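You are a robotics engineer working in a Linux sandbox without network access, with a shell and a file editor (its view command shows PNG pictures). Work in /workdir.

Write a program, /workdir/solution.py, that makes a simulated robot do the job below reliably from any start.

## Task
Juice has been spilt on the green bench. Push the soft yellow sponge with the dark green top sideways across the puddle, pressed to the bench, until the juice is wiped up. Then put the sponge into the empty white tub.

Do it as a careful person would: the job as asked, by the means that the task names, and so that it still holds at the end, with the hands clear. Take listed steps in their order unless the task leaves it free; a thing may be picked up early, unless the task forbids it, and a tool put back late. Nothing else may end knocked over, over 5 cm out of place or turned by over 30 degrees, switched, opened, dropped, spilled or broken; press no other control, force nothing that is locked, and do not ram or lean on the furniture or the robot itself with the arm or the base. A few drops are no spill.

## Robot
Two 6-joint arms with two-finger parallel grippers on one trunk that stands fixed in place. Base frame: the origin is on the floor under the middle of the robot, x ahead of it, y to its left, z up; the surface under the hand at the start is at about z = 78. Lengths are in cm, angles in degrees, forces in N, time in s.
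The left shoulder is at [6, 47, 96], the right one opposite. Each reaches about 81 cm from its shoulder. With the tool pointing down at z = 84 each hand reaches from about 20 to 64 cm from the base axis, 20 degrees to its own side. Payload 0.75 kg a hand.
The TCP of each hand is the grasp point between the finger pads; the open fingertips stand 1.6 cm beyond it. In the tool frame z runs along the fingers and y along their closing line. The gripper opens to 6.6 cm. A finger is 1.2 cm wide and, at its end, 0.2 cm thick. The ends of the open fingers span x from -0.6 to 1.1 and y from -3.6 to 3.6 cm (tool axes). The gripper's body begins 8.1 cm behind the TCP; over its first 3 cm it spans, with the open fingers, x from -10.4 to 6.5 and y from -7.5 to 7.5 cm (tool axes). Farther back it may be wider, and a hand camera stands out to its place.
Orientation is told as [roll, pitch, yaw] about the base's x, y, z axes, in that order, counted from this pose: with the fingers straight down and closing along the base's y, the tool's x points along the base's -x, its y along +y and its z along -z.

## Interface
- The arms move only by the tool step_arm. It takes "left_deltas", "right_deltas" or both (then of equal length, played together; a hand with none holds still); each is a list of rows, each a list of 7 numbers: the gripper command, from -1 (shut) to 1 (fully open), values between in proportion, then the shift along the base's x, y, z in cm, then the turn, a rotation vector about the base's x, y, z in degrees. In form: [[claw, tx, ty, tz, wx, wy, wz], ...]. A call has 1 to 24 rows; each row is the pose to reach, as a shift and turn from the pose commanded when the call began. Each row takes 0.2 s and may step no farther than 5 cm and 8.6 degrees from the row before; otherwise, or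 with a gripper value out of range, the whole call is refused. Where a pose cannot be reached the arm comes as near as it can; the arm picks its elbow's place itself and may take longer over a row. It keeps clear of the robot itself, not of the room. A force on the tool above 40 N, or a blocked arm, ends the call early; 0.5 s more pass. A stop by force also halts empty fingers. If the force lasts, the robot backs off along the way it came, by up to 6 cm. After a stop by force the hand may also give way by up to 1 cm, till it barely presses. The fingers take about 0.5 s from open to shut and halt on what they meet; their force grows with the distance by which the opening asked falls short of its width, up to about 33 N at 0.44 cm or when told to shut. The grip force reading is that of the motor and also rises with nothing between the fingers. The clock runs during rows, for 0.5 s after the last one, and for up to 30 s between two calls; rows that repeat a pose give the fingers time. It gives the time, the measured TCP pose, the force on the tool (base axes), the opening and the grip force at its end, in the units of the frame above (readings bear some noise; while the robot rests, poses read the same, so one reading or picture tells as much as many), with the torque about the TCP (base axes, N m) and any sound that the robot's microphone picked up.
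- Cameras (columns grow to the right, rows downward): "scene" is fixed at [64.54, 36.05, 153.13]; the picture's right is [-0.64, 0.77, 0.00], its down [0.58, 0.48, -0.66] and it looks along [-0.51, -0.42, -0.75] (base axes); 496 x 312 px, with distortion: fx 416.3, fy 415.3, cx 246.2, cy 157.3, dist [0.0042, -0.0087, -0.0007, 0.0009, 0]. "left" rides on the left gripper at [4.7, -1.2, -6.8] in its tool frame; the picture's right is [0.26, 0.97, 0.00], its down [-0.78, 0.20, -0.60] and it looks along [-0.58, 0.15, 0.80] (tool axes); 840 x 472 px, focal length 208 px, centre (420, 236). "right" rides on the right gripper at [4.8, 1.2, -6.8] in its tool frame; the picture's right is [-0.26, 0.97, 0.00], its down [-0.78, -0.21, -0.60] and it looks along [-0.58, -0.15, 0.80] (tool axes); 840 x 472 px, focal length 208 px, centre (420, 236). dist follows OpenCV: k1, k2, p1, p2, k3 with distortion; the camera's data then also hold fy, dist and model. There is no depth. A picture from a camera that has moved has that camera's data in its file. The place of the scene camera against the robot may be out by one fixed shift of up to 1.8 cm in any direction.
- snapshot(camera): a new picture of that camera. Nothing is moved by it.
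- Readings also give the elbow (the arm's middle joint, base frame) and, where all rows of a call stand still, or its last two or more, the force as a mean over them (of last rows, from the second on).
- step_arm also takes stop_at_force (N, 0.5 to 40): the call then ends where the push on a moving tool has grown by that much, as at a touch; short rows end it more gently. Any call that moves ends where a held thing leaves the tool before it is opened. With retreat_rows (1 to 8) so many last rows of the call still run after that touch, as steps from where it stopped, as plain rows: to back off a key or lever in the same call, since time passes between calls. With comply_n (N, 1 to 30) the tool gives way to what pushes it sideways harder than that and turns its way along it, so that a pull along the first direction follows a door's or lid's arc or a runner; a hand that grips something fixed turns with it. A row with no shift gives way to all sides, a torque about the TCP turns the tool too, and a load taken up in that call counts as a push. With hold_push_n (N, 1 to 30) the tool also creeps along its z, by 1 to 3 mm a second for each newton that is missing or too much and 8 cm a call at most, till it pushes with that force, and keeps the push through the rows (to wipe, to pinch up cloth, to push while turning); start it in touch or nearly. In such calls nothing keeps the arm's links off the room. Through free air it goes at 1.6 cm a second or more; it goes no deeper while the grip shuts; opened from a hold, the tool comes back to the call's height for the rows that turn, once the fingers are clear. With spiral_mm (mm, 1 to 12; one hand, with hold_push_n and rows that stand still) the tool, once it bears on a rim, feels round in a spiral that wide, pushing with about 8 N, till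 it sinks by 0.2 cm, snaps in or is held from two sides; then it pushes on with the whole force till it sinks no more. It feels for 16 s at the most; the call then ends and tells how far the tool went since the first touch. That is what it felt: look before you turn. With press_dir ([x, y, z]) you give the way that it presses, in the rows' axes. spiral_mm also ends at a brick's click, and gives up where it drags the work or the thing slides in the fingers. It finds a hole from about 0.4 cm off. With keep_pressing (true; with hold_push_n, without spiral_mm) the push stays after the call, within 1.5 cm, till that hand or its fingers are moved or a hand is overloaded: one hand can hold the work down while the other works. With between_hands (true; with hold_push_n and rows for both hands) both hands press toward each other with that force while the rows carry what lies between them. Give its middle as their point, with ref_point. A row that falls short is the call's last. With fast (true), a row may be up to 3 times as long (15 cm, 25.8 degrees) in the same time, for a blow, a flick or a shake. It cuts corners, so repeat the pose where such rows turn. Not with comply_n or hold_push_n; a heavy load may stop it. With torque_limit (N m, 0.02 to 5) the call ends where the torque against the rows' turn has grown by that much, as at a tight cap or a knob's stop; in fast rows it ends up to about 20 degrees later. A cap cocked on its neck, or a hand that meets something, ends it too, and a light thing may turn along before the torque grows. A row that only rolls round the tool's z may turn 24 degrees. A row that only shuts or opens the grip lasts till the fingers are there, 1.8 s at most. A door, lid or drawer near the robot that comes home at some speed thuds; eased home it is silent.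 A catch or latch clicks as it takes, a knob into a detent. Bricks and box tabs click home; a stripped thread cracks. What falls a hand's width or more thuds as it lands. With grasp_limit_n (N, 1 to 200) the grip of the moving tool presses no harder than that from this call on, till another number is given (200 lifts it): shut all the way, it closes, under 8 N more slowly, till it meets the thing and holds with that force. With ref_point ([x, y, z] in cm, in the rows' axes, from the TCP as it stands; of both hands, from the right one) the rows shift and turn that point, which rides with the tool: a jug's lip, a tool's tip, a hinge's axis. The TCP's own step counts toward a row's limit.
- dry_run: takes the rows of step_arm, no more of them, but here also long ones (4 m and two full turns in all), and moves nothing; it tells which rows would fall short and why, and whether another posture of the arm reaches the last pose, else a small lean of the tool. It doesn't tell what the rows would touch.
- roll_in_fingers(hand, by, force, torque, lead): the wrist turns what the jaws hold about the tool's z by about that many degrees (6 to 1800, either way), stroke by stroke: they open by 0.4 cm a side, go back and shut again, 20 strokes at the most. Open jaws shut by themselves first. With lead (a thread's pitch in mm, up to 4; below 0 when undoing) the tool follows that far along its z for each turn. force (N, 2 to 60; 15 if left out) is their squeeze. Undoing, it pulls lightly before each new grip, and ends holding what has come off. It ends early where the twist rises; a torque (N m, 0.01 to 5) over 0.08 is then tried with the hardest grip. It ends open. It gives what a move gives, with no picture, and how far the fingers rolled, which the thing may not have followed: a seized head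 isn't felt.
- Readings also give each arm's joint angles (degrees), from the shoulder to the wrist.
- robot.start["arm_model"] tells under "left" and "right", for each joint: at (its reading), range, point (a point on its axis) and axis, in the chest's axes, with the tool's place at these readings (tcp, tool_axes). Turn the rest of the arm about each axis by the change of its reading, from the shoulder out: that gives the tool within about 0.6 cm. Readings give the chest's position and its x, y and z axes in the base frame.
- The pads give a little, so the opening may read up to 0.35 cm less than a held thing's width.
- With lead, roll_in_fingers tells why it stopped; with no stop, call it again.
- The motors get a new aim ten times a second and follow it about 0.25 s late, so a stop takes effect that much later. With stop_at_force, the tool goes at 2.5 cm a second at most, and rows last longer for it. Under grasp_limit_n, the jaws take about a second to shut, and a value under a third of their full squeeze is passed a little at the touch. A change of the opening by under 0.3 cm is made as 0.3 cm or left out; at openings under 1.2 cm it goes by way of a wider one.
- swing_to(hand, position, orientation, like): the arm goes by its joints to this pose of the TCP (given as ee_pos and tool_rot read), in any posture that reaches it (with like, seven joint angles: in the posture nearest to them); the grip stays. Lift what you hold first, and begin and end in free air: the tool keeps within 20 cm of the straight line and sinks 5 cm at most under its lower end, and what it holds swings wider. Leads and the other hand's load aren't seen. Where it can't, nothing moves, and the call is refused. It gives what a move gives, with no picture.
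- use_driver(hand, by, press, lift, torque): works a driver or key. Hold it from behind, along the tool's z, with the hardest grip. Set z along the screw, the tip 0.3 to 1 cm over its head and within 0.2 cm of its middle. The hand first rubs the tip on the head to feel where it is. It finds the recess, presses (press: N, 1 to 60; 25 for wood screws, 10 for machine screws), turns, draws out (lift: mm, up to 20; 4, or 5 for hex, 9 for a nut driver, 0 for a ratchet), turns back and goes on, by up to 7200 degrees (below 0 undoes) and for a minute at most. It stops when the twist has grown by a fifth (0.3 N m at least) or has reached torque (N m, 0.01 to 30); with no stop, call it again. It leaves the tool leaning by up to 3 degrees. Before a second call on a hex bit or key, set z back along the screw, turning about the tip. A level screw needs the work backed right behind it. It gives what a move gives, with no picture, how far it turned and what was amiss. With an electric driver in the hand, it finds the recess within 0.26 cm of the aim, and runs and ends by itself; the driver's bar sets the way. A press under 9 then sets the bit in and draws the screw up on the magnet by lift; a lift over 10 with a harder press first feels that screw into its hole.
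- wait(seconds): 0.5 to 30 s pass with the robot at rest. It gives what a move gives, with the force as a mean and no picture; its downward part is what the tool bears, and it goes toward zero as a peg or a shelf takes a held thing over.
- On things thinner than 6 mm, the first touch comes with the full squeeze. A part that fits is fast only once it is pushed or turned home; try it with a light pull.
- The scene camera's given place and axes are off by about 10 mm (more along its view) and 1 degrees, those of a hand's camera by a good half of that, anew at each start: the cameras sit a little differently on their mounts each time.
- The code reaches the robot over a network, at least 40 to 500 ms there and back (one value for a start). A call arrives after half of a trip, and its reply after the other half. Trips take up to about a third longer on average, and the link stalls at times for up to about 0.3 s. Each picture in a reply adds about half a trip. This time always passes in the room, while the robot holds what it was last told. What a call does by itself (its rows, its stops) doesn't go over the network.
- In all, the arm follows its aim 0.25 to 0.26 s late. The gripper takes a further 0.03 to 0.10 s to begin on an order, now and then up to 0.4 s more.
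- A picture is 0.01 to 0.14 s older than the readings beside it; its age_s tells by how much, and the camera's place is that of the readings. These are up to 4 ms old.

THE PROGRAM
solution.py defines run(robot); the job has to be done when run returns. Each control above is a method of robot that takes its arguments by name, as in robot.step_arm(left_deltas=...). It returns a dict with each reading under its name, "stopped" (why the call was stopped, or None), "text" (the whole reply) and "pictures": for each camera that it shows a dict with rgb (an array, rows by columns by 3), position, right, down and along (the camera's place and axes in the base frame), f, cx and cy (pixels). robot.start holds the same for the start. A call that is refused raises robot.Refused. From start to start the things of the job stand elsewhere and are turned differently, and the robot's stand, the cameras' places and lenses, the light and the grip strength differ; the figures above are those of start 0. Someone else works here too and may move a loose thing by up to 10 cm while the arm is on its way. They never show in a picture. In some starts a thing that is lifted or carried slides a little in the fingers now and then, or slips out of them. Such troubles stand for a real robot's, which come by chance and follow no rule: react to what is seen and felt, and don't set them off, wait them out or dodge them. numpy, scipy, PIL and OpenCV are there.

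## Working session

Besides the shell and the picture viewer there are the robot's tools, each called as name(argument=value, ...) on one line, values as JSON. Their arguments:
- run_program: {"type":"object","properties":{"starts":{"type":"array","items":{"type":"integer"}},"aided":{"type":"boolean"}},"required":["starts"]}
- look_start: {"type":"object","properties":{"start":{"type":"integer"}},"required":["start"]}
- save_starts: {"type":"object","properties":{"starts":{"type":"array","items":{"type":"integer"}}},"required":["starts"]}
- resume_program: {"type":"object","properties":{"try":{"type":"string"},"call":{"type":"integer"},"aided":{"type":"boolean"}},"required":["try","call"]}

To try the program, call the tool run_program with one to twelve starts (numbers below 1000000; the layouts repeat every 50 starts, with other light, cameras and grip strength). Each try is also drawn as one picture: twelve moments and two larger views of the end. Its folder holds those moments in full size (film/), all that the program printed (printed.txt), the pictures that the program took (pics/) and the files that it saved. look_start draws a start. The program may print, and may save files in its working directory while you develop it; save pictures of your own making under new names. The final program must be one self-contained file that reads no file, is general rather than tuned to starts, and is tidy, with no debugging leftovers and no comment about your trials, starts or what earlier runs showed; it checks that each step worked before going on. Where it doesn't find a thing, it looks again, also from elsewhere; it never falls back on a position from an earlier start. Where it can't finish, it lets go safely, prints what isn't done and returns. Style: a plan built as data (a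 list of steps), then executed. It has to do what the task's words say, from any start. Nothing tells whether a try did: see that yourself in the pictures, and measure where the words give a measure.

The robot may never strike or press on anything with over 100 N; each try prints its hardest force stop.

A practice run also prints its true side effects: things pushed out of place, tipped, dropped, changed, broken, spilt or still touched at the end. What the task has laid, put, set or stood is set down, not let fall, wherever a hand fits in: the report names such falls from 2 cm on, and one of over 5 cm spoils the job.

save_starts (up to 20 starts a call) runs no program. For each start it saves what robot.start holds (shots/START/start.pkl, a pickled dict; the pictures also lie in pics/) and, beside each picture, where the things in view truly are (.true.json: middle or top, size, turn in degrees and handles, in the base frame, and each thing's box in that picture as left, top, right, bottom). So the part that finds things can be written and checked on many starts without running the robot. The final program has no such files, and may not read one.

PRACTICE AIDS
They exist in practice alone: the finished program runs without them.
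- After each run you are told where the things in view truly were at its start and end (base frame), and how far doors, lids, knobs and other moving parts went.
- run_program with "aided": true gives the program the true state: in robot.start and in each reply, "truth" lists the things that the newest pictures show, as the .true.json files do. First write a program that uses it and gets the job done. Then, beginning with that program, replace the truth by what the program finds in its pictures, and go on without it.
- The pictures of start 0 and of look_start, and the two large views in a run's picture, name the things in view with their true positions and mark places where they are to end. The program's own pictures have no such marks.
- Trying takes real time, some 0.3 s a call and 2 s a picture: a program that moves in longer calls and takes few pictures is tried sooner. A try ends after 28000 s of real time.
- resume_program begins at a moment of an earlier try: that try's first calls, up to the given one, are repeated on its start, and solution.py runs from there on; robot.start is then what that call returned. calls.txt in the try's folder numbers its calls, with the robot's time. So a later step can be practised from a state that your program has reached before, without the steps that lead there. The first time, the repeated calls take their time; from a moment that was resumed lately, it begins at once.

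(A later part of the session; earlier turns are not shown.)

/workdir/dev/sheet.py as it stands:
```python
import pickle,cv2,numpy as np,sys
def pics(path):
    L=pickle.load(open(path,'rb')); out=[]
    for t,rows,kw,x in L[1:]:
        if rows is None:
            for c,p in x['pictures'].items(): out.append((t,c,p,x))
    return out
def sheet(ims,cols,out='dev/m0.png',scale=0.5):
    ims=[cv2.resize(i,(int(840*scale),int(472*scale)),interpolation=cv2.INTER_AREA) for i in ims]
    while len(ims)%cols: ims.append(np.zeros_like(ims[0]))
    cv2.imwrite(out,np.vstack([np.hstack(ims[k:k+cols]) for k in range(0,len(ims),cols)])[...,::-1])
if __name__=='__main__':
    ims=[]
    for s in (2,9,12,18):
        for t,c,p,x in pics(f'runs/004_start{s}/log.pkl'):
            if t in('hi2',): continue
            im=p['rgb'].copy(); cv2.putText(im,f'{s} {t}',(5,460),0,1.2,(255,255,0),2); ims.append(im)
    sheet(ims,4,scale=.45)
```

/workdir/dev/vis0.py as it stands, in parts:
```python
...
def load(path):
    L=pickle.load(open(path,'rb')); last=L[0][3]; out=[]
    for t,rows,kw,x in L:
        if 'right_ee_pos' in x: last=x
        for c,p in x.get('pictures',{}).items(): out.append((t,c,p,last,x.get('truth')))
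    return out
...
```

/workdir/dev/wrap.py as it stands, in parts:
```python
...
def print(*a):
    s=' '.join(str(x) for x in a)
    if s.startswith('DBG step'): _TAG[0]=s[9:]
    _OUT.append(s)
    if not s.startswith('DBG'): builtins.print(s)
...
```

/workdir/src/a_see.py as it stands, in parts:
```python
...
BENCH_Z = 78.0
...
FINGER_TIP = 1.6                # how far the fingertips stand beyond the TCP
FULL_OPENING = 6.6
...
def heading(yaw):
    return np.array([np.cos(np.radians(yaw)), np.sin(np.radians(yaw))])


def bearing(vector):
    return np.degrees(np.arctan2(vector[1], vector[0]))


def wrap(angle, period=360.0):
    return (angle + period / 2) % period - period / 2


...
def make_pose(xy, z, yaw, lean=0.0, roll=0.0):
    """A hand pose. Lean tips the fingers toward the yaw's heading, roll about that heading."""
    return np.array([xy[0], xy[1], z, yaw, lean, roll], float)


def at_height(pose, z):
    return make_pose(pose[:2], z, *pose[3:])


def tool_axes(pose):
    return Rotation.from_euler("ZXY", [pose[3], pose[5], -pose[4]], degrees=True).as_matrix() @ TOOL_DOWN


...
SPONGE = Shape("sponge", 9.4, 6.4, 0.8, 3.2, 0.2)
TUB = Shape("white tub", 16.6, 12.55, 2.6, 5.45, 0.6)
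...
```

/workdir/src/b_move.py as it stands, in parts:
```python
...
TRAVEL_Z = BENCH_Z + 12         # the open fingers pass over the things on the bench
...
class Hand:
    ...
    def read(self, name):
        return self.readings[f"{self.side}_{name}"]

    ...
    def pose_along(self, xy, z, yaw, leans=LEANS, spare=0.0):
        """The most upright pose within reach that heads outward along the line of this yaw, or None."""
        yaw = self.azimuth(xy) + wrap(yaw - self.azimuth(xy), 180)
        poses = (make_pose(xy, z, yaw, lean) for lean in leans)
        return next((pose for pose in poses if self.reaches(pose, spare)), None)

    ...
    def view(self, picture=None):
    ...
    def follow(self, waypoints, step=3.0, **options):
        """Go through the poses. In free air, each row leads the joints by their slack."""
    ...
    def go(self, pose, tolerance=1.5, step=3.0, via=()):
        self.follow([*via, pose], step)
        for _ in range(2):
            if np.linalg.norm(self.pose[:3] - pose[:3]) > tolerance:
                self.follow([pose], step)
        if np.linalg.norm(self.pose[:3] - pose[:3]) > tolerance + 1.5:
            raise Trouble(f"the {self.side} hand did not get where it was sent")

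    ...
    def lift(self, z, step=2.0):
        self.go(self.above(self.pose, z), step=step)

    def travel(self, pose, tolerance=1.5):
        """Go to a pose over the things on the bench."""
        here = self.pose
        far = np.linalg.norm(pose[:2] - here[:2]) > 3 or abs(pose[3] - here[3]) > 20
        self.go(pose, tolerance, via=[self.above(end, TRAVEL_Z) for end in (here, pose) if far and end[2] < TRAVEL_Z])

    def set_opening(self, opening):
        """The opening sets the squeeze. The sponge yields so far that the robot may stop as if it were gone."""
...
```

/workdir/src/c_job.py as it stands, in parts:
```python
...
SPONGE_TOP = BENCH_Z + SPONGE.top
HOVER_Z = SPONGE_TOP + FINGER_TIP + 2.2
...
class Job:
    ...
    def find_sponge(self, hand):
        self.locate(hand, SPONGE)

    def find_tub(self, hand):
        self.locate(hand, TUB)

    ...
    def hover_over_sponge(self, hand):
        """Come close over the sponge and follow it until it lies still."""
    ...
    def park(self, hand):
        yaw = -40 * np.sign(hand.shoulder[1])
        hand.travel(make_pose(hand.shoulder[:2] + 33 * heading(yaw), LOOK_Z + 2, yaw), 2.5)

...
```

```bash
cd /workdir && grep "DBG E" runs/009_*/trace.txt | cut -c10-260
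```

```text
start0/trace.txt:DBG E 0 3.6 push -1  g9.1(0.1 2.1 0|-0.0 0.0)(0.1 1.8 1|0.5 0.2)(0.2 0.6 4|0.5 0.0)(-0.1 0.5 15|0.6 0.0)(0.7 0.9 16|0.6 0.0)(1.1 -1.2 13|0.6 0.0)
start0/trace.txt:DBG E 1 4.6 push 1  g4.7(0.0 1.1 1|0.0 0.0)(0.0 1.0 0|0.0 0.0)(-0.1 1.4 3|0.2 0.0)(-0.0 0.9 16|1.1 0.3)(1.1 0.8 16|0.9 0.0)(1.5 -2.0 12|0.9 0.0)
start0/trace.txt:DBG E 2 4.6 roll -1  g4.8(0.2 1.2 0|0.0 0.0)(0.2 1.0 0|-0.0 0.0)(0.1 1.3 4|-0.1 0.0)(-0.0 0.9 16|-0.2 1.4)(-0.0 0.9 16|-1.1 1.4)(-0.0 -2.0 12|-1.4 3.8)
start0/trace.txt:DBG E      HOOKED, again (0.1 0.9 0|-1.8 0.0)(0.1 1.0 0|-1.7 0.0)(0.2 1.7 4|-1.9 0.0)(0.1 0.7 16|-1.6 1.2)(0.2 0.9 17|-2.7 1.0)(0.9 -1.9 12|-2.3 3.5)
start0/trace.txt:DBG E      HOOKED, again (0.1 0.8 0|3.2 0.0)(-0.0 1.1 0|3.2 0.0)(-0.0 1.1 4|3.2 0.0)(0.1 1.0 16|3.2 0.0)(1.1 1.0 16|3.2 0.0)(1.2 -1.4 12|3.2 0.0)
start0/trace.txt:DBG E 3 3.6 roll -1  g8.9(0.1 2.4 0|-0.0 0.0)(0.1 1.7 1|0.1 0.0)(0.2 0.7 4|-0.0 0.2)(0.2 0.5 16|-0.0 1.6)(0.2 1.0 16|-0.9 0.9)(0.6 -1.3 13|-0.7 3.2)
start0/trace.txt:DBG E      HOOKED, again (0.2 0.7 0|-1.4 0.0)(0.2 1.0 1|-1.4 0.0)(0.2 0.7 4|-1.4 0.1)(0.2 0.8 16|-1.5 0.0)(1.0 1.0 16|-1.5 0.0)(1.3 -1.3 12|-1.5 0.0)
start0/trace.txt:DBG E 4 3.6 slide -1  g8.4(0.1 2.1 0|0.0 0.0)(-0.0 2.6 1|-0.2 0.0)(0.2 -2.2 1|-0.2 0.0)
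start0/trace.txt:DBG E 5 4.6 push -1  g4.3(0.1 1.2 1|0.0 0.0)(0.0 0.9 0|0.0 0.0)(-0.1 1.5 4|0.2 0.0)(0.0 0.8 16|0.9 1.4)(0.0 0.9 16|-0.2 1.2)(0.1 -2.0 12|-0.5 3.9)
start0/trace.txt:DBG E      HOOKED, again (0.1 1.0 0|-0.8 0.0)(0.0 1.1 0|-0.7 0.0)(-0.1 1.5 3|-0.6 0.0)(0.0 0.9 16|0.2 1.2)(0.0 0.8 16|-1.1 1.3)(0.0 -2.0 12|-1.2 3.8)
start0/trace.txt:DBG E      HOOKED, again (0.1 1.1 0|1.6 0.0)(0.0 1.4 0|1.7 0.0)(-0.0 0.5 4|2.1 0.2)(-0.0 0.9 16|2.3 0.0)(0.9 1.0 16|2.3 0.0)(1.2 -1.3 13|2.3 0.0)
start0/trace.txt:DBG E 6 3.6 push -1  g8.8(0.1 2.4 0|-0.0 0.0)(0.0 1.6 1|0.3 0.9)(0.0 0.7 3|0.4 2.4)(-0.0 0.4 16|0.7 0.0)(0.9 0.9 16|0.7 0.0)(1.2 -1.1 13|0.7 0.0)
start0/trace.txt:DBG E 7 4.6 slide -1  g4.5(0.1 1.6 0|0.0 0.0)(-0.0 2.0 0|-0.2 0.0)(0.1 -2.1 1|-0.2 0.0)
start0/trace.txt:DBG E 8 4.6 roll -1  g4.5(0.2 1.4 0|-0.0 0.0)(0.1 1.3 0|-0.0 0.0)(0.2 0.8 4|-0.0 0.0)(0.2 0.9 16|-0.0 0.0)(1.1 1.0 16|-0.0 0.0)(1.5 -1.3 13|-0.0 0.0)
start0/trace.txt:DBG E 9 3.6 push -1  g9.0(0.2 2.2 1|-0.0 0.0)(0.1 1.7 1|0.5 0.4)(0.2 0.3 3|0.4 0.3)(0.1 1.0 16|1.0 1.0)(0.2 1.0 16|-0.2 0.9)(0.8 -1.1 13|0.3 2.7)
start0/trace.txt:DBG E      HOOKED, again (0.4 0.7 0|-0.6 0.0)(0.2 1.1 0|-0.6 0.0)(0.0 0.2 4|-0.5 0.0)(-0.2 0.9 16|-0.3 0.0)(0.7 1.1 16|-0.3 0.0)(1.0 -1.3 12|-0.3 0.0)
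start1/trace.txt:DBG E 0 3.6 push -1  g7.0(0.1 1.7 0|-0.0 0.0)(0.0 1.3 0|0.2 0.3)(-0.0 1.2 4|0.4 0.0)(-0.1 0.6 16|0.9 0.5)(1.0 0.7 16|0.7 0.0)(1.2 -1.4 12|0.7 0.0)
start1/trace.txt:DBG E 1 4.6 push 1  g3.9(0.1 1.2 0|0.0 0.0)(0.1 1.1 0|0.1 0.0)(0.0 0.9 4|0.5 0.2)(0.2 0.8 16|1.1 0.0)(1.3 1.0 16|1.0 0.0)(1.8 -1.4 12|1.0 0.0)
start1/trace.txt:DBG E 2 4.6 roll -1  g3.5(0.2 1.0 0|0.0 0.0)(0.2 0.9 0|0.0 0.0)(0.1 0.9 4|0.0 0.0)(0.2 1.1 16|0.0 0.9)(0.2 1.0 16|-0.8 1.0)(0.2 -1.5 12|-1.4 3.0)
start1/trace.txt:DBG E      HOOKED, again (0.1 1.0 0|-1.8 0.0)(0.1 1.0 0|-1.8 0.0)(0.2 1.1 4|-1.8 0.0)(0.3 0.7 16|-1.6 1.0)(0.2 0.9 16|-2.7 0.9)(0.2 -1.4 12|-3.0 2.8)
start1/trace.txt:DBG E      HOOKED, again (0.0 1.0 0|3.4 0.0)(0.1 1.0 0|3.4 0.0)(-0.0 1.2 4|3.5 0.0)(0.1 0.9 16|3.6 0.0)(1.3 0.7 16|3.6 0.0)(1.5 -1.6 12|3.6 0.0)
start1/trace.txt:DBG E 3 3.6 roll -1  g7.0(0.0 1.8 0|-0.0 0.0)(0.0 1.4 0|-0.1 0.1)(-0.0 1.2 4|0.1 0.0)(0.2 0.5 16|0.1 0.0)(1.0 0.7 16|0.1 0.0)(1.4 -1.4 12|0.1 0.0)
start1/trace.txt:DBG E 4 3.6 slide -1  g7.7(-0.0 2.0 0|0.0 0.0)(0.1 2.0 0|-0.1 0.0)(0.0 -2.4 0|-0.1 0.0)
start1/trace.txt:DBG E 5 4.6 push -1  g4.1(0.1 1.1 0|-0.0 0.0)(-0.1 1.0 0|0.1 0.0)(-0.0 1.0 4|0.5 0.1)(-0.0 0.8 16|0.9 0.4)(1.0 1.0 16|0.8 0.0)(1.2 -1.4 12|0.8 0.0)
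start1/trace.txt:DBG E 6 3.6 push -1  g8.1(-0.1 2.6 0|-0.0 0.0)(0.0 1.6 0|0.2 0.0)(-0.0 1.0 4|0.7 0.0)(-0.1 0.3 16|0.8 0.1)(1.0 0.9 16|0.8 0.0)(1.1 -1.3 12|0.8 0.0)
start1/trace.txt:DBG E 7 4.6 slide -1  g4.3(-0.0 1.5 0|0.0 0.0)(-0.0 1.8 0|-0.3 0.0)(0.1 -2.3 0|-0.3 0.0)
start1/trace.txt:DBG E 8 4.6 roll -1  g3.3(0.2 0.9 1|0.0 0.0)(0.2 0.8 0|-0.1 0.0)(0.1 1.1 4|0.0 0.0)(0.2 1.4 16|0.1 0.5)(0.2 1.2 16|-0.9 0.7)(0.2 -2.2 12|-1.3 3.6)
start1/trace.txt:DBG E      HOOKED, again (0.1 1.0 0|-1.8 0.6)(0.2 1.0 0|-1.5 0.5)(0.2 1.3 4|-1.8 0.0)(0.2 1.2 16|-1.7 1.3)(0.3 0.9 16|-2.7 1.8)(0.3 -1.9 12|-2.8 4.3)
start1/trace.txt:DBG E      HOOKED, again (0.0 0.9 0|3.2 0.6)(-0.0 1.0 0|3.1 0.5)(-0.1 1.0 4|3.4 0.0)(0.3 0.9 16|3.4 0.0)(1.1 0.9 16|3.4 0.0)(1.4 -1.3 12|3.4 0.0)
start1/trace.txt:DBG E 9 3.6 push -1  g7.8(-0.0 1.7 0|-0.0 0.0)(-0.0 1.0 0|0.1 0.2)(0.0 1.1 4|0.6 0.2)(0.0 0.6 16|1.1 2.2)(-0.0 0.9 16|-0.2 1.9)(0.0 -1.4 12|-0.4 3.8)
start1/trace.txt:DBG E      HOOKED, again (0.5 0.9 0|-0.3 0.2)(0.4 1.0 0|-0.2 0.4)(0.2 1.1 4|-0.0 1.0)(-0.0 0.7 16|0.1 0.2)(1.0 1.2 16|0.1 0.0)(1.3 -1.3 12|0.1 0.0)
start13/trace.txt:DBG E 0 3.6 push -1  g7.1(-0.0 1.6 0|-0.0 0.0)(-0.0 1.8 0|-0.0 0.0)(-0.0 1.2 4|0.6 0.1)(-0.0 0.8 16|1.0 0.0)(1.0 0.9 16|0.9 0.0)(1.4 -1.9 12|0.9 0.0)
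start13/trace.txt:DBG E 1 4.6 push 1  g4.4(0.3 1.4 0|0.0 0.0)(0.2 1.9 1|0.3 0.0)(0.2 0.7 4|0.4 2.2)(0.0 0.3 15|0.7 3.6)(0.0 0.9 16|-0.5 3.0)(0.2 -1.1 12|-0.4 6.0)
start13/trace.txt:DBG E      HOOKED, again (0.6 0.7 0|-0.4 0.2)(0.4 0.9 0|-0.2 0.9)(0.4 0.5 4|-0.2 0.8)(0.3 1.0 16|0.3 0.4)(1.4 1.1 16|0.2 0.0)(1.9 -1.1 12|0.2 0.0)
start13/trace.txt:DBG E 2 4.6 roll -1  g3.5(0.1 1.1 0|-0.0 0.0)(0.1 1.5 0|-0.0 0.0)(0.0 1.1 4|0.1 0.0)(0.4 0.8 16|0.3 0.0)(1.3 0.9 16|0.3 0.0)(1.7 -1.9 12|0.3 0.0)
start13/trace.txt:DBG E 3 3.6 roll -1  g8.9(0.1 2.1 0|0.0 0.0)(0.1 2.2 1|0.3 0.0)(0.1 0.1 4|0.0 0.9)(0.2 1.0 16|-0.0 1.0)(0.2 -1.0 15|-1.2 3.0)(0.0 1.0 14|-1.0 0.8)
start13/trace.txt:DBG E      HOOKED, again (0.1 0.7 0|-1.3 0.2)(0.1 1.0 0|-1.2 0.0)(0.2 0.1 3|-1.3 0.3)(0.2 0.9 16|-1.3 0.9)(0.4 0.2 16|-1.8 1.4)(0.8 -1.6 12|-2.1 3.2)
start13/trace.txt:DBG E      HOOKED, again (-0.2 1.2 0|2.7 0.1)(-0.1 1.0 0|2.7 0.1)(-0.2 1.0 4|2.8 0.1)(-0.1 1.1 16|2.9 0.0)(1.0 0.8 16|2.9 0.0)(1.4 -1.8 12|2.9 0.0)
start13/trace.txt:DBG E 4 3.6 slide 1  g0.0(-0.2 2.1 1|0.0 3.3)(-0.3 1.8 0|1.3 3.3)(-0.2 -1.2 1|1.2 3.3)
start13/trace.txt:DBG E      HOOKED, again (-0.2 0.4 0|1.2 3.3)(-0.3 1.4 0|1.2 3.3)(-0.9 0.9 4|1.2 3.3)(-1.3 0.8 16|1.2 3.3)(-0.0 0.9 16|1.2 3.3)(0.5 -2.0 11|1.2 3.3)
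start13/trace.txt:DBG E      HOOKED, again (-0.6 0.9 0|1.2 3.3)(-0.9 2.1 0|1.2 3.3)(-1.0 0.3 4|1.2 3.3)(-1.5 0.6 16|1.2 3.3)(-0.4 1.0 16|1.2 3.3)(0.0 -0.8 13|1.2 3.3)
start13/trace.txt:DBG E      HOOKED, again (0.4 0.6 0|1.2 3.3)(0.2 2.0 1|1.2 3.3)(0.0 0.1 4|1.2 3.3)(-0.7 0.8 16|1.2 3.3)(0.3 0.5 15|1.2 3.3)(0.8 -0.2 13|1.2 3.3)
start13/trace.txt:DBG E      HOOKED, again 
start13/trace.txt:DBG E still hooked
start3/trace.txt:DBG E 0 3.6 push -1  g9.5(0.1 2.3 0|-0.0 0.0)(0.1 1.4 1|0.4 0.0)(0.2 0.7 3|0.4 0.0)(-0.0 1.0 16|0.8 0.0)(1.1 1.0 16|0.8 0.0)(1.5 -1.7 12|0.8 0.0)
start3/trace.txt:DBG E 1 4.6 push 1  g4.3(0.1 1.4 0|0.0 0.0)(0.1 1.1 0|0.0 0.0)(0.0 1.1 4|0.5 0.0)(0.1 0.9 16|1.0 0.1)(0.9 0.8 16|0.9 0.0)(1.6 -1.9 12|0.9 0.0)
start3/trace.txt:DBG E 2 4.6 roll 1  g4.8(0.2 1.4 0|0.0 0.0)(0.2 1.1 0|-0.1 0.0)(0.1 1.1 4|-0.1 0.0)(0.2 0.8 16|0.0 1.3)(0.3 0.9 16|-0.8 1.1)(0.8 -1.9 12|-0.8 3.5)
start3/trace.txt:DBG E      HOOKED, again (0.3 0.8 0|-1.7 0.0)(0.1 1.1 0|-1.9 0.0)(0.2 1.1 4|-1.7 0.1)(0.3 0.9 16|-1.6 0.0)(1.3 0.9 16|-1.6 0.0)(1.7 -2.0 12|-1.6 0.0)
start3/trace.txt:DBG E 3 3.6 roll -1  g9.2(0.2 2.3 0|-0.0 0.0)(0.2 1.4 0|0.1 0.0)(0.3 0.8 4|0.1 0.1)(0.2 0.9 16|-0.1 0.9)(1.3 1.0 16|0.2 0.0)(1.7 -1.8 13|0.2 0.0)
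start3/trace.txt:DBG E 4 3.6 slide -1  g8.4(0.2 2.3 0|0.0 0.0)(0.1 2.3 0|-0.1 0.0)(0.2 -2.1 0|-0.1 0.0)
start3/trace.txt:DBG E 5 4.6 push -1  g4.5(0.2 1.6 0|-0.0 0.0)(0.1 1.3 1|0.3 0.0)(0.1 0.8 4|0.3 0.0)(-0.0 0.8 16|0.8 0.0)(1.0 1.1 16|0.8 0.0)(1.5 -1.8 12|0.8 0.0)
start3/trace.txt:DBG E 6 3.6 push -1  g9.3(0.1 2.3 0|-0.0 0.0)(0.2 1.4 1|0.4 0.0)(0.1 0.7 4|0.4 0.0)(-0.0 0.9 16|0.8 0.0)(1.0 1.0 16|0.8 0.0)(1.4 -1.8 12|0.8 0.0)
start3/trace.txt:DBG E 7 4.6 slide 1  g4.0(0.1 1.5 0|0.0 0.0)(-0.1 1.5 0|0.1 0.0)(-0.1 -1.8 0|0.1 0.0)
start3/trace.txt:DBG E 8 4.6 roll -1  g4.8(0.2 1.6 0|-0.0 0.0)(0.2 1.1 0|0.1 0.0)(0.1 0.9 4|0.1 0.0)(0.3 0.9 16|0.1 0.0)(1.3 1.0 16|0.1 0.0)(1.6 -1.8 12|0.1 0.0)
start3/trace.txt:DBG E 9 3.6 push 1  g8.8(-0.0 2.2 1|0.0 0.0)(-0.0 1.2 0|-0.1 0.0)(-0.1 0.9 4|0.5 0.3)(-0.1 0.8 16|1.0 0.4)(1.0 0.9 16|0.8 0.0)(1.4 -2.0 12|0.8 0.0)
```

```bash
cd /workdir && ls runs && cat dev/tr.sh && cat dev/wrap.py && cat dev/pics.py && cat dev/build.py
```

```text
002_start0
003_start0
004_start1
004_start12
004_start13
004_start18
004_start2
004_start5
004_start7
004_start9
005_start0
005_start12
005_start18
005_start7
006_start0
006_start1
006_start11
006_start13
006_start18
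006_start2
006_start3
006_start6
007_start0
007_start1
007_start13
007_start18
008_start0
008_start1
008_start13
008_start3
009_start0
009_start1
009_start13
009_start3
#!/bin/bash
# dev/tr.sh run [from [to]]: the trace, without repeated truth lines
awk '/true sponge/{if($0==ls)next; ls=$0} /true tub/{if($0==lt)next; lt=$0} /snap/{printf "%s", $0; print ""; next} {print}' /workdir/runs/$1/trace.txt | sed -e 's/Sighting(xy=array/S/g; s/np.float64//g; s/array//g; s/\(\.[0-9][0-9]\)[0-9]*/\1/g; s/, / /g; s/  */ /g; s/the commanded pose is now the measured one//' | awk -v a="${2:-^}" -v b="${3:-NEVERMATCH}" '$0~a{p=1} p&&$0~b{exit} p' | cut -c1-${W:-190}
import pickle, builtins, traceback
np.set_printoptions(suppress=True, linewidth=220, precision=2)
_run, _LOG, _OUT, _TAG = run, [], [], ['start']
def print(*a):
    s=' '.join(str(x) for x in a)
    if s.startswith('DBG step'): _TAG[0]=s[9:]
    _OUT.append(s)
    if not s.startswith('DBG'): builtins.print(s)
class _Proxy:
    def __init__(s, r): s.r=r; s.start=r.start; s.Refused=r.Refused; s.n=0
    def _truth(s,x):
        for t in x.get('truth') or []:
            if t['name']=='sponge': _OUT.append('      true sponge %s top %s corners %s'%(t['centre'],t.get('top_z'),t.get('corners')))
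            if t['name']=='spare tub': _OUT.append('      true tub %s yaw %s'%(t['centre'],t.get('yaw')))
    def snapshot(s, camera):
        x=s.r.snapshot(camera=camera); s.n+=1
        y=dict(x); y['pictures']={c:dict(p,rgb=cv2.imencode('.png',p['rgb'])[1]) for c,p in x['pictures'].items()}
        _LOG.append((_TAG[0],None,s.n,y)); _OUT.append('  #%d snap %s'%(s.n,camera)); s._truth(x); return x
    def wait(s, seconds):
        x=s.r.wait(seconds=seconds); s.n+=1; _LOG.append((_TAG[0],{},s.n,x)); _OUT.append('  #%d wait'%s.n); return x
    def step_arm(s, **k):
        x=s.r.step_arm(**k); s.n+=1; _LOG.append((_TAG[0],k,s.n,x)); h='left' if 'left_deltas' in k else 'right'; rows=k[h+'_deltas']
        t=[l for l in x['text'].split('\n') if 'reach' in l or 'sound' in l or 'heard' in l]
        _OUT.append('  #%d t%.1f %s n%d d%s -> %s rot %s F %s w %.2f g %.1f %s %s %s'%(s.n,x['clock'],h[0],len(rows),np.array(rows[-1][1:4]),x[h+'_ee_pos'],x[h+'_tool_rot'],x[h+'_force'],x[h+'_grip_width'],x[h+'_gripper_force'],'P' if 'hold_push_n' in k else '',x['stopped'] or '',' '.join(t)[:200]))
        s._truth(x); return x
def run(robot):
    _LOG.append(('start',None,0,robot.start)); p=_Proxy(robot); p._truth(robot.start)
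    try: _run(p)
    except Exception: print(traceback.format_exc())
    finally:
        pickle.dump(_LOG,open('log.pkl','wb')); open('trace.txt','w').write('\n'.join(_OUT)+'\n')
import sys,pickle,cv2,numpy as np
sys.path.insert(0,'/workdir/dev')
from sheet import sheet
def snaps(run):
    out={}
    for t,k,n,x in pickle.load(open(f'/workdir/runs/{run}/log.pkl','rb'))[1:]:
        if k is None:
            for c,p in x['pictures'].items(): out[n]=cv2.imdecode(p['rgb'],1)
    return out
if __name__=='__main__':
    # pics.py cols scale run:n,n,... run:...
    ims=[]
    for a in sys.argv[3:]:
        run,ns=a.split(':'); S=snaps(run)
        for n in (S if ns=='all' else ns.split(',')):
            if str(n).startswith('f'):
                import glob; im=cv2.imread(glob.glob(f'/workdir/runs/{run}/film/{int(n[1:]):02d}_*')[0])[...,::-1].copy()
            else: im=S[int(n)].copy()
            cv2.putText(im,f'{run} {n}',(5,im.shape[0]-10),0,1.0,(255,255,0),2); ims.append(im)
    sheet(ims,int(sys.argv[1]),scale=float(sys.argv[2]))
"""python3 dev/build.py [debug] [extra.py]: joins src/* into solution.py"""
import sys,re
src=''.join(open(f'/workdir/src/{n}.py').read().rstrip('\n')+'\n\n\n' for n in('a_see','b_move','c_job')).rstrip('\n')+'\n'
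if 'debug' in sys.argv:
    for x in sys.argv[2:]: src+='\n\n'+open(x).read()
    src+='\n\n'+open('/workdir/dev/wrap.py').read()
else:
    src=''.join(l for l in src.splitlines(True) if 'print("DBG' not in l)
open('/workdir/solution.py','w').write(src); compile(src,'solution.py','exec'); print(len(src.splitlines()),'lines')
```

```bash
cd /workdir && for r in 005_start7 005_start18; do echo $r; W=170 dev/tr.sh $r "step put the" "step withdraw"; done; ls runs/005_start7/film; python3 - <<'E'
import pickle
L=pickle.load(open('/workdir/runs/009_start0/log.pkl','rb'))
for t in L[0][3]['truth'][:2]: print(t)
E
```

```text
005_start7
DBG step put the sponge into the tub
 #77 t110.2 l n2 d[-0.06 0.09 5.61] -> [35.65 -4.86 88.43] rot [-1.0 -6.3 -40.9] F [-1.0 2.1 -8.9] w 4.48 g 4.5 
 #78 t113.4 l n12 d[-1.68 18.29 -0.55] -> [34.0 12.97 89.86] rot [1.4 -6.9 39.4] F [10.6 -15.4 -1.4] w 4.48 g 3.6 
 #79 t114.2 l n1 d[-0.35 -0.02 -1.32] -> [33.55 13.0 88.65] rot [0.4 -4.6 39.7] F [10.9 -16.5 -2.0] w 4.48 g 3.8 
 #80 snap left
 true sponge [33.5 12.8 86.5] top 88.4 corners [[28.1 12.5 85.5] [31.9 7.6 85.6] [38.8 13.3 87.6] [35.1 17.9 87.5]]
DBG tub S([36.07 14.95]) yaw=(39.62) coverage=0.80 tilt=([ 2.32 -0.5 ]) rise=(0.54)) None
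 #81 t116.2 l n4 d[ 2.53 1.93 -0.41] -> [36.03 14.84 88.56] rot [-0.2 -4.3 39.8] F [8.0 -11.1 0.0] w 4.48 g 3.3 
 #82 t118.5 l n8 d[-0.07 0.47 -6.94] -> [36.18 15.28 82.83] rot [0.1 -4.6 39.8] F [2.1 -3.4 5.4] w 4.48 g 4.2 
 #83 t121.0 l n3 d[0. 0. 0.] -> [36.17 15.3 82.8] rot [0.1 -4.6 39.9] F [4.1 -4.6 0.9] w 6.58 g 0.1 
 #84 t123.3 l n8 d[ 0.29 -0.54 8.68] -> [36.22 15.1 89.36] rot [0.9 -4.4 39.4] F [-0.8 1.2 -9.7] w 6.58 g 0.1 
DBG step check that the sponge is in the tub
 #85 t126.8 l n14 d[ 0.46 -0.83 7.3 ] -> [36.79 14.02 98.34] rot [-3.9 1.6 -46.3] F [-14.3 13.8 -5.9] w 6.58 g 0.1 
 #86 snap left
 true sponge [36.0 13.5 80.0] top 81.6 corners [[30.6 12.9 81.3] [34.4 8.3 81.3] [41.3 14.0 81.3] [37.5 18.6 81.3]]
 #87 snap left
DBG end S([35.89 14.78]) yaw=(39.55) coverage=0.83 tilt=([ 1.59 -0.33]) rise=(0.61)) S([36.25 13.65]) yaw=(39.40) coverage=0.5 tilt=([ 1.78 -0.1 ]) rise=(-0.60))
005_start18
DBG step put the sponge into the tub
 #56 t98.4 l n2 d[-0.04 0.09 4.8 ] -> [30.06 -1.32 88.48] rot [-1.6 2.3 -50.7] F [-0.8 1.2 -8.0] w 4.52 g 4.5 
 #57 t101.9 l n13 d[10. 22.12 -0.1 ] -> [39.98 20.26 89.68] rot [-4.5 -2.7 -84.4] F [15.0 -10.7 -3.1] w 4.52 g 4.6 
 #58 snap left
 true sponge [39.8 20.0 87.7] top 89.5 corners [[36.4 24.1 86.3] [36.9 15.4 86.7] [43.1 15.8 86.4] [42.5 24.7 88.7]]
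DBG tub S([40.41 17.56]) yaw=(95.32) coverage=0.97 tilt=([ 2.15 -0.97]) rise=(0.23)) None
 #59 t104.3 l n3 d[ 0.55 -2.87 -1.53] -> [40.56 17.6 89.3] rot [-1.9 -1.1 -84.9] F [-12.4 11.1 -1.5] w 4.52 g 3.9 
 #60 t106.8 l n8 d[-0.65 0.16 -6.79] -> [39.99 17.69 83.13] rot [-2.6 -1.3 -84.8] F [0.3 -1.5 4.4] w 4.52 g 3.7 
 #61 t109.1 l n3 d[0. 0. 0.] -> [39.97 17.66 83.09] rot [-2.6 -1.5 -84.9] F [5.2 -3.4 0.9] w 6.60 g 0.1 
 #62 t111.6 l n8 d[ 0.51 -0.28 9.01] -> [40.3 17.76 89.9] rot [-3.0 -0.8 -84.7] F [-0.8 2.1 -8.5] w 6.60 g 0.1 
DBG step check that the sponge is in the tub
 #63 t114.1 l n8 d[ 0.79 -0.73 8.47] -> [41.43 16.85 98.53] rot [-0.9 1.2 -40.7] F [-1.5 2.4 -7.7] w 6.60 g 0.0 
 #64 snap left
 true sponge [39.9 17.2 80.0] top 81.6 corners [[36.7 21.6 81.3] [37.0 12.6 81.3] [43.0 12.9 81.3] [42.7 21.8 81.3]]
 true tub [40.2 17.1 80.7] yaw 94.0
 #65 snap left
DBG end S([40.46 17.45]) yaw=(95.30) coverage=0.97 tilt=([ 2.01 -0.97]) rise=(0.31)) None
Could not check that the sponge is in the tub: the sponge does not lie in the tub.
DBG step find the tub
 #66 t116.8 l n1 d[-0.29 0.03 -1.25] -> [41.0 16.73 97.59] rot [-2.4 1.0 -40.2] F [16.2 -13.7 2.8] w 6.60 g 0.1 
 #67 snap left
DBG step find the sponge again
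 #68 t118.6 l n1 d[-0.16 0.37 0.13] -> [40.98 17.05 97.7] rot [-1.7 0.9 -41.1] F [16.1 -13.8 1.9] w 6.60 g 0.1 
 #69 snap left
 #70 snap left
 #71 snap scene
 #72 t121.8 l n2 d[-3.27 3.23 -0.07] -> [37.72 20.2 97.86] rot [-2.3 0.7 -40.1] F [13.6 -12.3 2.9] w 6.60 g 0.1 
 #73 snap left
 #74 t123.9 l n2 d[ 3.53 -3.57 -0.94] -> [40.92 17.01 97.95] rot [-1.8 0.9 -40.3] F [-12.6 12.0 -4.8] w 6.60 g 0.0 
 #75 snap left
 #76 snap right
 #77 t126.4 l n2 d[-4.75 -0.36 0.52] -> [36.59 16.32 97.33] rot [-2.3 1.2 -45.1] F [13.7 -12.6 1.7] w 6.60 g 0.0 
 #78 snap left
 #79 t128.4 l n2 d[ 4.93 0.9 -0.43] -> [40.97 17.34 98.04] rot [-1.8 1.1 -40.4] F [-14.5 9.9 -5.2] w 6.60 g 0.0 
 #80 snap left
 #81 t131.1 l n6 d[ -3.8 -15.58 -0.47] -> [37.64 2.09 97.35] rot [-2.5 -4.9 -54.7] F [-15.7 20.9 -7.6] w 6.60 g 0.1 
 #82 snap left
 #83 t134.1 l n7 d[13.65 13.7 0.33] -> [51.02 15.21 97.67] rot [-1.8 -5.1 -35.0] F [-21.9 15.9 -7.6] w 6.60 g 0.2 
 #84 snap left
 #85 t137.0 l n7 d[-6.75 17.71 0.89] -> [44.7 32.9 98.07] rot [-2.2 0.7 -20.2] F [17.0 -5.7 1.9] w 6.60 g 0.1 
 #86 snap left
 #87 t140.5 l n10 d[ 0.9 -30.26 -1.3 ] -> [45.42 2.91 97.28] rot [-2.2 -14.5 -46.9] F [-18.9 19.5 -6.5] w 6.60 g 0.0 
 #88 snap left
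 #89 t144.4 l n11 d[-24.88 -18.82 0.46] -> [20.6 -15.55 97.51] rot [-2.4 -31.5 -75.8] F [-4.0 14.6 -1.2] w 6.60 g 0.0 
 #90 snap left
Could not find the sponge again: the sponge was not found.
DBG step clear the left hand
 #91 t148.9 l n15 d[10.55 41.84 2.94] -> [31.2 25.52 100.59] rot [-2.2 0.9 -40.0] F [11.4 -10.0 1.3] w 6.60 g 0.1 
DBG step find the sponge
 #92 t152.2 r n12 d[ 4.24 35.12 -4.93] -> [35.32 8.71 97.12] rot [5.0 -26.1 59.7] F [-14.8 -26.4 -7.2] w 6.60 g 0.0 
 #93 snap right
DBG step look for free bench
 #94 t154.5 r n4 d[ 0.34 -10.05 2.32] -> [35.4 -0.62 97.34] rot [4.2 -4.4 57.2] F [10.0 15.3 -0.9] w 6.60 g 0.1 
 #95 snap right
DBG step find the juice
 #96 t156.9 r n4 d[10.55 -4.41 -0.29] -> [46.07 -5.27 99.22] rot [4.8 -12.1 45.5] F [-21.1 -20.5 -7.2] w 6.60 g 0.1 
 #97 snap right
DBG left []
DBG step take the sponge
Could not take the sponge: the sponge is too far for the right hand.
DBG step clear the left hand
 #98 t158.6 l n1 d[ 0.42 -0.07 -1.83] -> [31.51 25.69 99.85] rot [-2.2 0.7 -40.4] F [0.5 -1.8 6.5] w 6.60 g 0.0 
DBG step find the sponge
 #99 t160.7 r n6 d[-10.55 14.06 -1.06] -> [35.63 8.56 97.98] rot [5.3 -26.4 59.1] F [-13.7 -24.8 -5.6] w 6.60 g 0.2 
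 #100 snap right
DBG step look for free bench
 #101 t163.2 r n4 d[ -0.1 -10.14 1.24] -> [35.54 -1.06 97.68] rot [4.3 -4.9 57.0] F [16.9 25.7 3.7] w 6.60 g 0.0 
 #102 snap right
DBG step find the juice
 #103 t165.4 r n4 d[10.45 -3.9 -0.49] -> [45.55 -5.41 98.69] rot [4.8 -11.5 45.6] F [-20.4 -20.6 -6.8] w 6.60 g 0.0 
 #104 snap right
DBG left []
DBG step take the sponge
Could not take the sponge: the sponge is too far for the right hand.
DBG step clear the left hand
 #105 t167.1 l n1 d[-0.36 -0.05 0.93] -> [31.34 25.7 99.63] rot [-2.0 0.9 -39.8] F [11.0 -8.5 1.9] w 6.60 g 0.0 
DBG step find the sponge
 #106 t169.1 r n6 d[-9.89 14.25 -0.54] -> [36.01 8.75 98.11] rot [5.2 -26.8 58.9] F [-14.3 -25.8 -4.5] w 6.60 g 0.1 
 #107 snap right
 #108 t170.9 r n1 d[-0.15 -0.59 1.24] -> [35.94 8.66 97.26] rot [5.0 -26.2 59.3] F [17.4 31.6 5.8] w 6.60 g 0.1 
 #109 snap right
DBG step look for free bench
 #110 t173.2 r n4 d[-0.37 -9.91 0.81] -> [35.56 -1.13 98.47] rot [4.5 -5.1 57.5] F [7.8 12.0 -2.1] w 6.60 g 0.0 
 #111 snap right
DBG step find the juice
 #112 t175.4 r n4 d[10.5 -3.89 -1.29] -> [45.56 -5.7 99.29] rot [4.7 -11.9 45.2] F [-21.3 -19.8 -6.9] w 6.60 g 0.0 
 #113 snap right
DBG left []
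DBG step take the sponge
Could not take the sponge: the sponge is too far for the right hand.
DBG step clear the left hand
 #114 t177.0 l n1 d[ 0.09 0.03 -0.41] -> [31.21 25.81 99.77] rot [-2.1 0.9 -39.9] F [-0.9 -1.3 -1.1] w 6.60 g 0.1 
DBG step find the sponge
 #115 t179.1 r n6 d[-10.1 14.47 -1.12] -> [35.83 8.6 97.87] rot [5.5 -26.5 59.0] F [-13.9 -24.8 -5.0] w 6.60 g 0.0 
 #116 snap right
DBG step look for free bench
 #117 t181.6 r n4 d[ -0.29 -10.19 1.35] -> [35.41 -0.77 97.41] rot [4.1 -4.5 57.4] F [13.3 21.6 2.3] w 6.60 g 0.1 
 #118 snap right
DBG step find the juice
 #119 t183.8 r n4 d[10.54 -4.17 -0.22] -> [45.76 -5.22 99.21] rot [5.1 -12.2 45.2] F [-20.8 -21.0 -8.6] w 6.60 g 0.0 
 #120 snap right
DBG left []
DBG step take the sponge
Could not take the sponge: the sponge is too far for the right hand.
DBG step clear the left hand
 #121 t185.6 l n1 d[ 0.16 -0.06 -0.33] -> [31.27 25.78 99.7] rot [-2.2 1.0 -39.9] F [-5.8 2.6 1.0] w 6.60 g 0.0 
DBG step find the sponge
 #122 t187.6 r n6 d[-10.15 13.95 -1.05] -> [36.03 8.23 98.17] rot [4.9 -26.6 59.2] F [-14.6 -24.9 -5.7] w 6.60 g 0.0 
 #123 snap right
DBG step look for free bench
 #124 t189.9 r n4 d[-0.56 -9.78 1.05] -> [35.62 -0.88 97.53] rot [4.5 -4.7 57.0] F [15.1 23.0 2.0] w 6.60 g 0.0 
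 #125 snap right
DBG step find the juice
 #126 t192.2 r n4 d[10.41 -4.13 -0.35] -> [45.48 -5.34 98.86] rot [4.6 -11.5 45.5] F [-20.2 -20.3 -7.3] w 6.60 g 0.0 
 #127 snap right
DBG left []
DBG step take the sponge
Could not take the sponge: the sponge is too far for the right hand.
DBG step clear the left hand
 #128 t193.8 l n1 d[-0.14 0.02 0.29] -> [31.31 25.77 99.64] rot [-1.7 1.0 -40.1] F [4.3 -1.7 2.3] w 6.60 g 0.1 
DBG step find the sponge
 #129 t196.3 r n6 d[-9.99 14.12 -0.7 ] -> [35.93 8.68 98.27] rot [5.2 -26.9 59.2] F [-10.9 -21.1 -4.6] w 6.60 g 0.3 
 #130 snap right
DBG step look for free bench
 #131 t198.7 r n4 d[ -0.4 -10.26 0.95] -> [35.76 -1.18 97.39] rot [4.4 -4.3 57.0] F [10.7 16.1 0.8] w 6.60 g 0.1 
 #132 snap right
DBG step find the juice
 #133 t201.0 r n4 d[10.24 -3.8 -0.21] -> [45.43 -5.42 98.61] rot [4.7 -11.7 45.5] F [-20.6 -20.0 -6.9] w 6.60 g 0.1 
 #134 snap right
DBG left []
DBG step take the sponge
Could not take the sponge: the sponge is too far for the right hand.
DBG step clear the left hand
 #135 t202.7 l n1 d[ 0.05 -0.05 0.32] -> [31.11 25.72 99.6] rot [-2.4 1.3 -40.1] F [-3.1 3.1 -4.4] w 6.60 g 0.0 
DBG step find the sponge
 #136 t204.9 r n6 d[-9.82 14.13 -0.41] -> [35.98 8.36 98.33] rot [5.1 -27.0 59.0] F [-9.3 -16.3 -2.2] w 6.60 g 0.1 
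 #137 snap right
 #138 t206.7 r n1 d[-0.06 0.13 -0.15] -> [35.89 8.64 98.06] rot [5.1 -27.1 59.2] F [-14.0 -26.0 -6.0] w 6.60 g 0.1 
 #139 snap right
DBG step look for free bench
 #140 t209.2 r n4 d[ -0.36 -10.19 1.18] -> [35.51 -0.88 97.56] rot [4.6 -4.4 57.1] F [18.0 25.6 4.3] w 6.60 g 0.1 
 #141 snap right
DBG step find the juice
 #142 t211.3 r n4 d[10.54 -4.15 -0.38] -> [45.8 -5.06 99.06] rot [4.6 -11.9 45.5] F [-22.2 -22.4 -9.3] w 6.60 g 0.1 
 #143 snap right
DBG left []
DBG step take the sponge
Could not take the sponge: the sponge is too far for the right hand.
Giving up. Not done: take the sponge; wipe the juice up; set the sponge down between the arms; check that the bench is dry; clear the right hand; find the tub; find the s
00_0s.png
01_12s.png
02_24s.png
03_37s.png
04_54s.png
05_65s.png
06_70s.png
07_82s.png
08_94s.png
09_105s.png
10_121s.png
11_129s.png
{'name': 'sponge', 'centre': [36.5, -14.4, 79.6], 'corners': [[32.6, -10.7, 78.3], [34.6, -19.4, 78.3], [40.4, -18.1, 78.3], [38.5, -9.4, 79.7]], 'top_z': 81.2}
{'name': 'spare tub', 'centre': [35.2, 17.9, 80.7], 'size': [16.4, 12.4, 5.5], 'yaw': 39.0, 'tilt': 0, 'foot_top_z': [78.0, 83.5]}
```

```bash
cd /workdir && cat > dev/x_tub.py <<'E'
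def run(robot):
    job=Job(robot); hand=job.hands['left']
    T=lambda n:[t for t in hand.readings['truth'] if t['name']==n][0]
    job.find_tub(hand); tub=job.seen[TUB]; t0=np.array(T('spare tub')['centre'][:2])
    p=hand.pose_along(tub.xy,BENCH_Z+9,tub.yaw); along=heading(p[3]); across=heading(p[3]+90)
    def tubstate():
        t=T('spare tub'); d=np.array(t['centre'][:2])-t0; q=hand.pose
        return '[hand %.1f %.1f tip %.1f w %.2f | tub %.1f %.1f z%.1f yaw %.0f]'%((q[:2]-tub.xy)@along,(q[:2]-tub.xy)@across,q[2]-BENCH_Z-1.6,hand.read('grip_width'),d@along,d@across,t['centre'][2],t['yaw'])
    hand.travel(p,0.5); hand.view(); print('DBG T lean',p[4],'off',tub.xy-t0,tubstate())
    for h in (2.6,2.0,1.4):
        hand.set_opening(3.6); hand.go(at_height(p,BENCH_Z+h+1.6),0.3,step=0.7); hand.set_opening(6.6); print('DBG T open',h,tubstate())
    hand.set_opening(3.6); hand.go(at_height(p,BENCH_Z+2.6+1.6),0.3,step=0.7); hand.set_opening(6.6)
    for d in (2,3,4,5,6,0,-2,-3,-4,-5,-6,0):
        hand.follow([make_pose(p[:2]+d*along,BENCH_Z+2.6+1.6,*p[3:])],step=0.5); print('DBG T slide',d,tubstate())
    hand.lift(TRAVEL_Z)
    hand=job.hands['right']; job.park(job.hands['left'])
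    job.find_sponge(hand); job.hover_over_sponge(hand); hand.lift(HOVER_Z)
    def true():
        t=T('sponge'); cc=np.array(t['corners'])[:,:2]
        e=max([cc[1]-cc[0]+cc[2]-cc[3],cc[2]-cc[1]+cc[3]-cc[0]],key=np.linalg.norm)
        return np.array(t['centre'][:2]),bearing(e),t['top_z']-81.2,t['centre'][2]-79.6
    c,y,_,_=true(); off=job.seen[SPONGE].xy-c; dy=wrap(job.seen[SPONGE].yaw-y,180); home=c
    for k,(shift,drop,slide) in enumerate(((0,1.7,0),(2,0.6,4),(0,1.7,0),(3,0.6,3),(0,1.7,0),(2,0.9,4),(0,0.6,6),(2,1.7,0),(3,0.9,3),(2,0.6,4))):
        c0,y,top,_=true()
        if top>0.3: print('DBG E still hooked'); break
        hover=hand.pose_along(c0+off,HOVER_Z,y+dy,spare=2.5); across=heading(hover[3]+90); along=heading(hover[3]); side=1 if (c0-home)@across>=0 else -1
        hover[:2]-=shift*along
        def finger_at(gap, depth, roll, side, base=hover):
            pose = make_pose(base[:2] + side * (3.3 + gap) * across, SPONGE_TOP - depth, base[3], base[4], -side * roll)
            pose[:3] -= tool_axes(pose) @ [0, side * FULL_OPENING / 2, FINGER_TIP]
            return pose
        def state():
            c,y,top,mid=true(); p=hand.pose; tip=p[:3]+tool_axes(p)@[0,0,FINGER_TIP]
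            return '(%.1f %.1f d%.1f y%.0f|%.1f %.1f)'%((tip[:2]-off-c)@along,(tip[:2]-off-c)@across,SPONGE_TOP-tip[2],wrap(y+dy-p[3],180),mid,top)
        hand.travel(finger_at(0.7,-1.2,20,side),0.6)
        for p in [(0.7,0.3,18),(0.4,0.9,16),(-0.2,0.9,14),(-0.5,0.9,10),(-1.1,0.9,0),(-1.1,1.6,0)]: hand.follow([finger_at(*p,side)],step=0.4)
        hand.set_opening(4.4); o=' g%.1f'%hand.read('gripper_force')+state(); base=hand.pose
        hand.go(at_height(base,base[2]+3)); o+=state(); hand.go(at_height(base,base[2]+drop),0.25,step=0.6); o+=state()+' open '
        hand.set_opening(6.6); o+=state(); q=hand.pose
        if slide: hand.follow([make_pose(q[:2]-slide*along,*q[2:])],step=0.6); o+=state()
        hand.follow([at_height(hand.pose,HOVER_Z)],step=0.7); o+=state()
        if true()[2]>0.3:
            o+='\nDBG E    HOOKED '; hand.go(at_height(hand.pose,81.2),0.4,step=0.7); o+=state(); q=hand.pose
            hand.follow([make_pose(q[:2]-(6.5-shift)*along,*q[2:])],step=0.6); o+=state(); hand.follow([at_height(hand.pose,HOVER_Z)],step=0.7); o+=state()
        print('DBG E',k,shift,drop,slide,o)
E
python3 dev/build.py debug dev/x_tub.py && python3 dev/fake.py 0 | tail -8 | cut -c1-200
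```

```text
963 lines

0 1.9000000000000001 [ 36.5  -14.4  -77.05] [35.2 17.9 39. ]
Traceback (most recent call last):
  File "<string>", line 960, in run
  File "<string>", line 889, in run
  File "<string>", line 888, in <lambda>
IndexError: list index out of range
```

```bash
cd /workdir && cat dev/fake.py
```

```text
# kinematic stand-in for catching slips of the pen: rows are reached exactly, pictures are drawn flat
import sys,pickle,json,numpy as np,cv2
from scipy.spatial.transform import Rotation as Ro
D=np.diag([-1.,1,-1])
class Fake:
    class Refused(Exception): pass
    def __init__(s,i):
        s.start=d=pickle.load(open(f'/workdir/shots/{i}/start.pkl','rb')); s.st={k:v for k,v in d.items() if k!='pictures'}; T={}
        for c in d['pictures']: T.update({t['name']:t for t in json.load(open(f'/workdir/shots/{i}/pics/000_{c}.true.json'))['things']})
        cc=np.array(T['sponge']['corners'])[:,:2]; e=max([cc[1]-cc[0],cc[2]-cc[1]],key=np.linalg.norm)
        s.sp=np.r_[T['sponge']['centre'][:2],np.degrees(np.arctan2(e[1],e[0]))]; s.tub=np.r_[T['spare tub']['centre'][:2],T['spare tub']['yaw']]
        s.stamp=np.array(T.get('rubber stamp',{'centre':[54,-20]})['centre'][:2]); s.pud=s.stamp-[8,-17]; s.wet=True; s.held=None; s.h=3.2
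        s.cam={}; d['truth']=s.truth()
        for h in('left','right'):
            R=s.R(h); p=d['pictures'][h]; s.cam[h]=(R.T@(p['position']-np.array(d[h+'_ee_pos'])),R.T@np.array([p['right'],p['down'],p['along']]).T)
    def R(s,h): return Ro.from_euler('xyz',s.st[h+'_tool_rot'],degrees=True).as_matrix()@D
    def step_arm(s,**k):
        h='left' if 'left_deltas' in k else 'right'; rows=np.array(k[h+'_deltas']); assert len(rows)<=24
        q=np.r_[np.zeros((1,7)),rows]
        assert np.linalg.norm(np.diff(q[:,1:4],axis=0),axis=1).max()<=5
        Q=Ro.from_rotvec(q[:,4:],degrees=True); assert np.degrees((Q[1:]*Q[:-1].inv()).magnitude()).max()<=8.6
        s.st[h+'_ee_pos']=list(np.round(s.st[h+'_ee_pos']+rows[-1,1:4],2)); s.st[h+'_tool_rot']=list(np.round(Ro.from_matrix(Q[-1].as_matrix()@s.R(h)@D).as_euler('xyz',degrees=True),1))
        H=s.hands[h]; a=np.array(s.st[h+'_joint angles']); J=[0,1,3,4,5,6]
        for _ in range(5): a[J]=H.joints_for(np.array(s.st[h+'_ee_pos']),s.R(h),a[J])[0]
        s.st[h+'_joint angles']=list(a)
        w=(rows[-1,0]+1)*3.3; s.st[h+'_grip_width']=w; s.st[h+'_gripper_force']=max(0,6.4-w)*3.2; s.st['clock']+=.5+.2*len(rows)
        if w<6: s.sp=np.r_[s.st[h+'_ee_pos'][:2],s.st[h+'_tool_rot'][2]]
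        if 'hold_push_n' in k: s.wet=False
        return dict(s.st,stopped=None,text='',truth=s.truth())
    def truth(s): return [dict(name='sponge',centre=[*s.sp[:2].round(1),79.6],top_z=81.2,corners=[[*(s.sp[:2]+a*4.5*np.array([np.cos(t),np.sin(t)])+b*3*np.array([-np.sin(t),np.cos(t)])),78] for t in [np.radians(s.sp[2])] for a,b in((1,1),(-1,1),(-1,-1),(1,-1))])]
    def wait(s,seconds): return dict(s.st,stopped=None,text='')
    def snapshot(s,camera):
        p=dict(s.start['pictures'][camera])
        if camera!='scene':
            R=s.R(camera); p['position']=s.st[camera+'_ee_pos']+R@s.cam[camera][0]; A=R@s.cam[camera][1]; p['right'],p['down'],p['along']=A.T
            u=np.indices((472,840))[::-1].transpose(1,2,0); ray=np.dstack([(u-[p['cx'],p['cy']])/p['f'],np.ones((472,840))])@A.T
            at=lambda z:p['position'][:2]+ray[...,:2]*((78+z-p['position'][2])/np.minimum(ray[...,2:],-1e-3))
            im=np.zeros((472,840,3),np.uint8)+np.uint8([25,105,90]); X=at(0); im[X[...,0]<25]=70
            if s.wet: im[np.linalg.norm((X-s.pud)/[4,3.3],axis=-1)<1]=(220,150,70)
            for z in range(8): im[np.linalg.norm(at(z)-s.stamp,axis=-1)<1.8]=(100+15*z,65+10*z,30+5*z)
            im[G['TUB'].distance(at(5.45),s.tub[:2],s.tub[2])<0]=220
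            im[G['SPONGE'].distance(at(3.2),s.sp[:2],s.sp[2])<0]=(40,90,50); p['rgb']=im
        return {'pictures':{camera:p}}
G={}; exec(open('/workdir/solution.py').read(),G)
G['SLACK'][:]=0
import os; os.chdir('/tmp')
for i in sys.argv[1:]:
    r=Fake(int(i)); r.hands={h:G['Hand'](r,h,r.st) for h in('left','right')}; G['_OUT'].clear(); G['_LOG'].clear(); G['run'](r); print(i,r.st['clock'],r.sp,r.tub)
    print('\n'.join(l for l in G['_OUT'] if 'DBG relay' in l or 'Error' in l))
```

```bash
cd /workdir && sed -i "s|def truth(s): return \[dict(name='sponge'|def truth(s): return [dict(name='spare tub',centre=[*s.tub[:2],80.7],yaw=s.tub[2]),dict(name='sponge'|" dev/fake.py && python3 dev/fake.py 0 2 | tail -8 | cut -c1-200
```

```text
Traceback (most recent call last):
  File "<string>", line 960, in run
  File "<string>", line 902, in run
  File "<string>", line 676, in hover_over_sponge
OutOfReach: the sponge is too far for the right hand

2 40.1 [30.69 23.55  7.9 ] [  30.5   23.6 -172. ]
```

```bash
cd /workdir && sed -i "s|if w<6: s.sp=|if w<6 and np.linalg.norm(s.sp[:2]-s.st[h+'_ee_pos'][:2]+rows[-1,1:3])<6: s.sp=|" dev/fake.py && python3 dev/fake.py 0 1 | tail -8 | cut -c1-200
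```

```text
0 197.9000000000001 [ 39.61 -27.9  102.9 ] [35.2 17.9 39. ]

1 195.10000000000005 [ 30.56 -29.9   39.2 ] [  36.4   27.6 -106. ]
```

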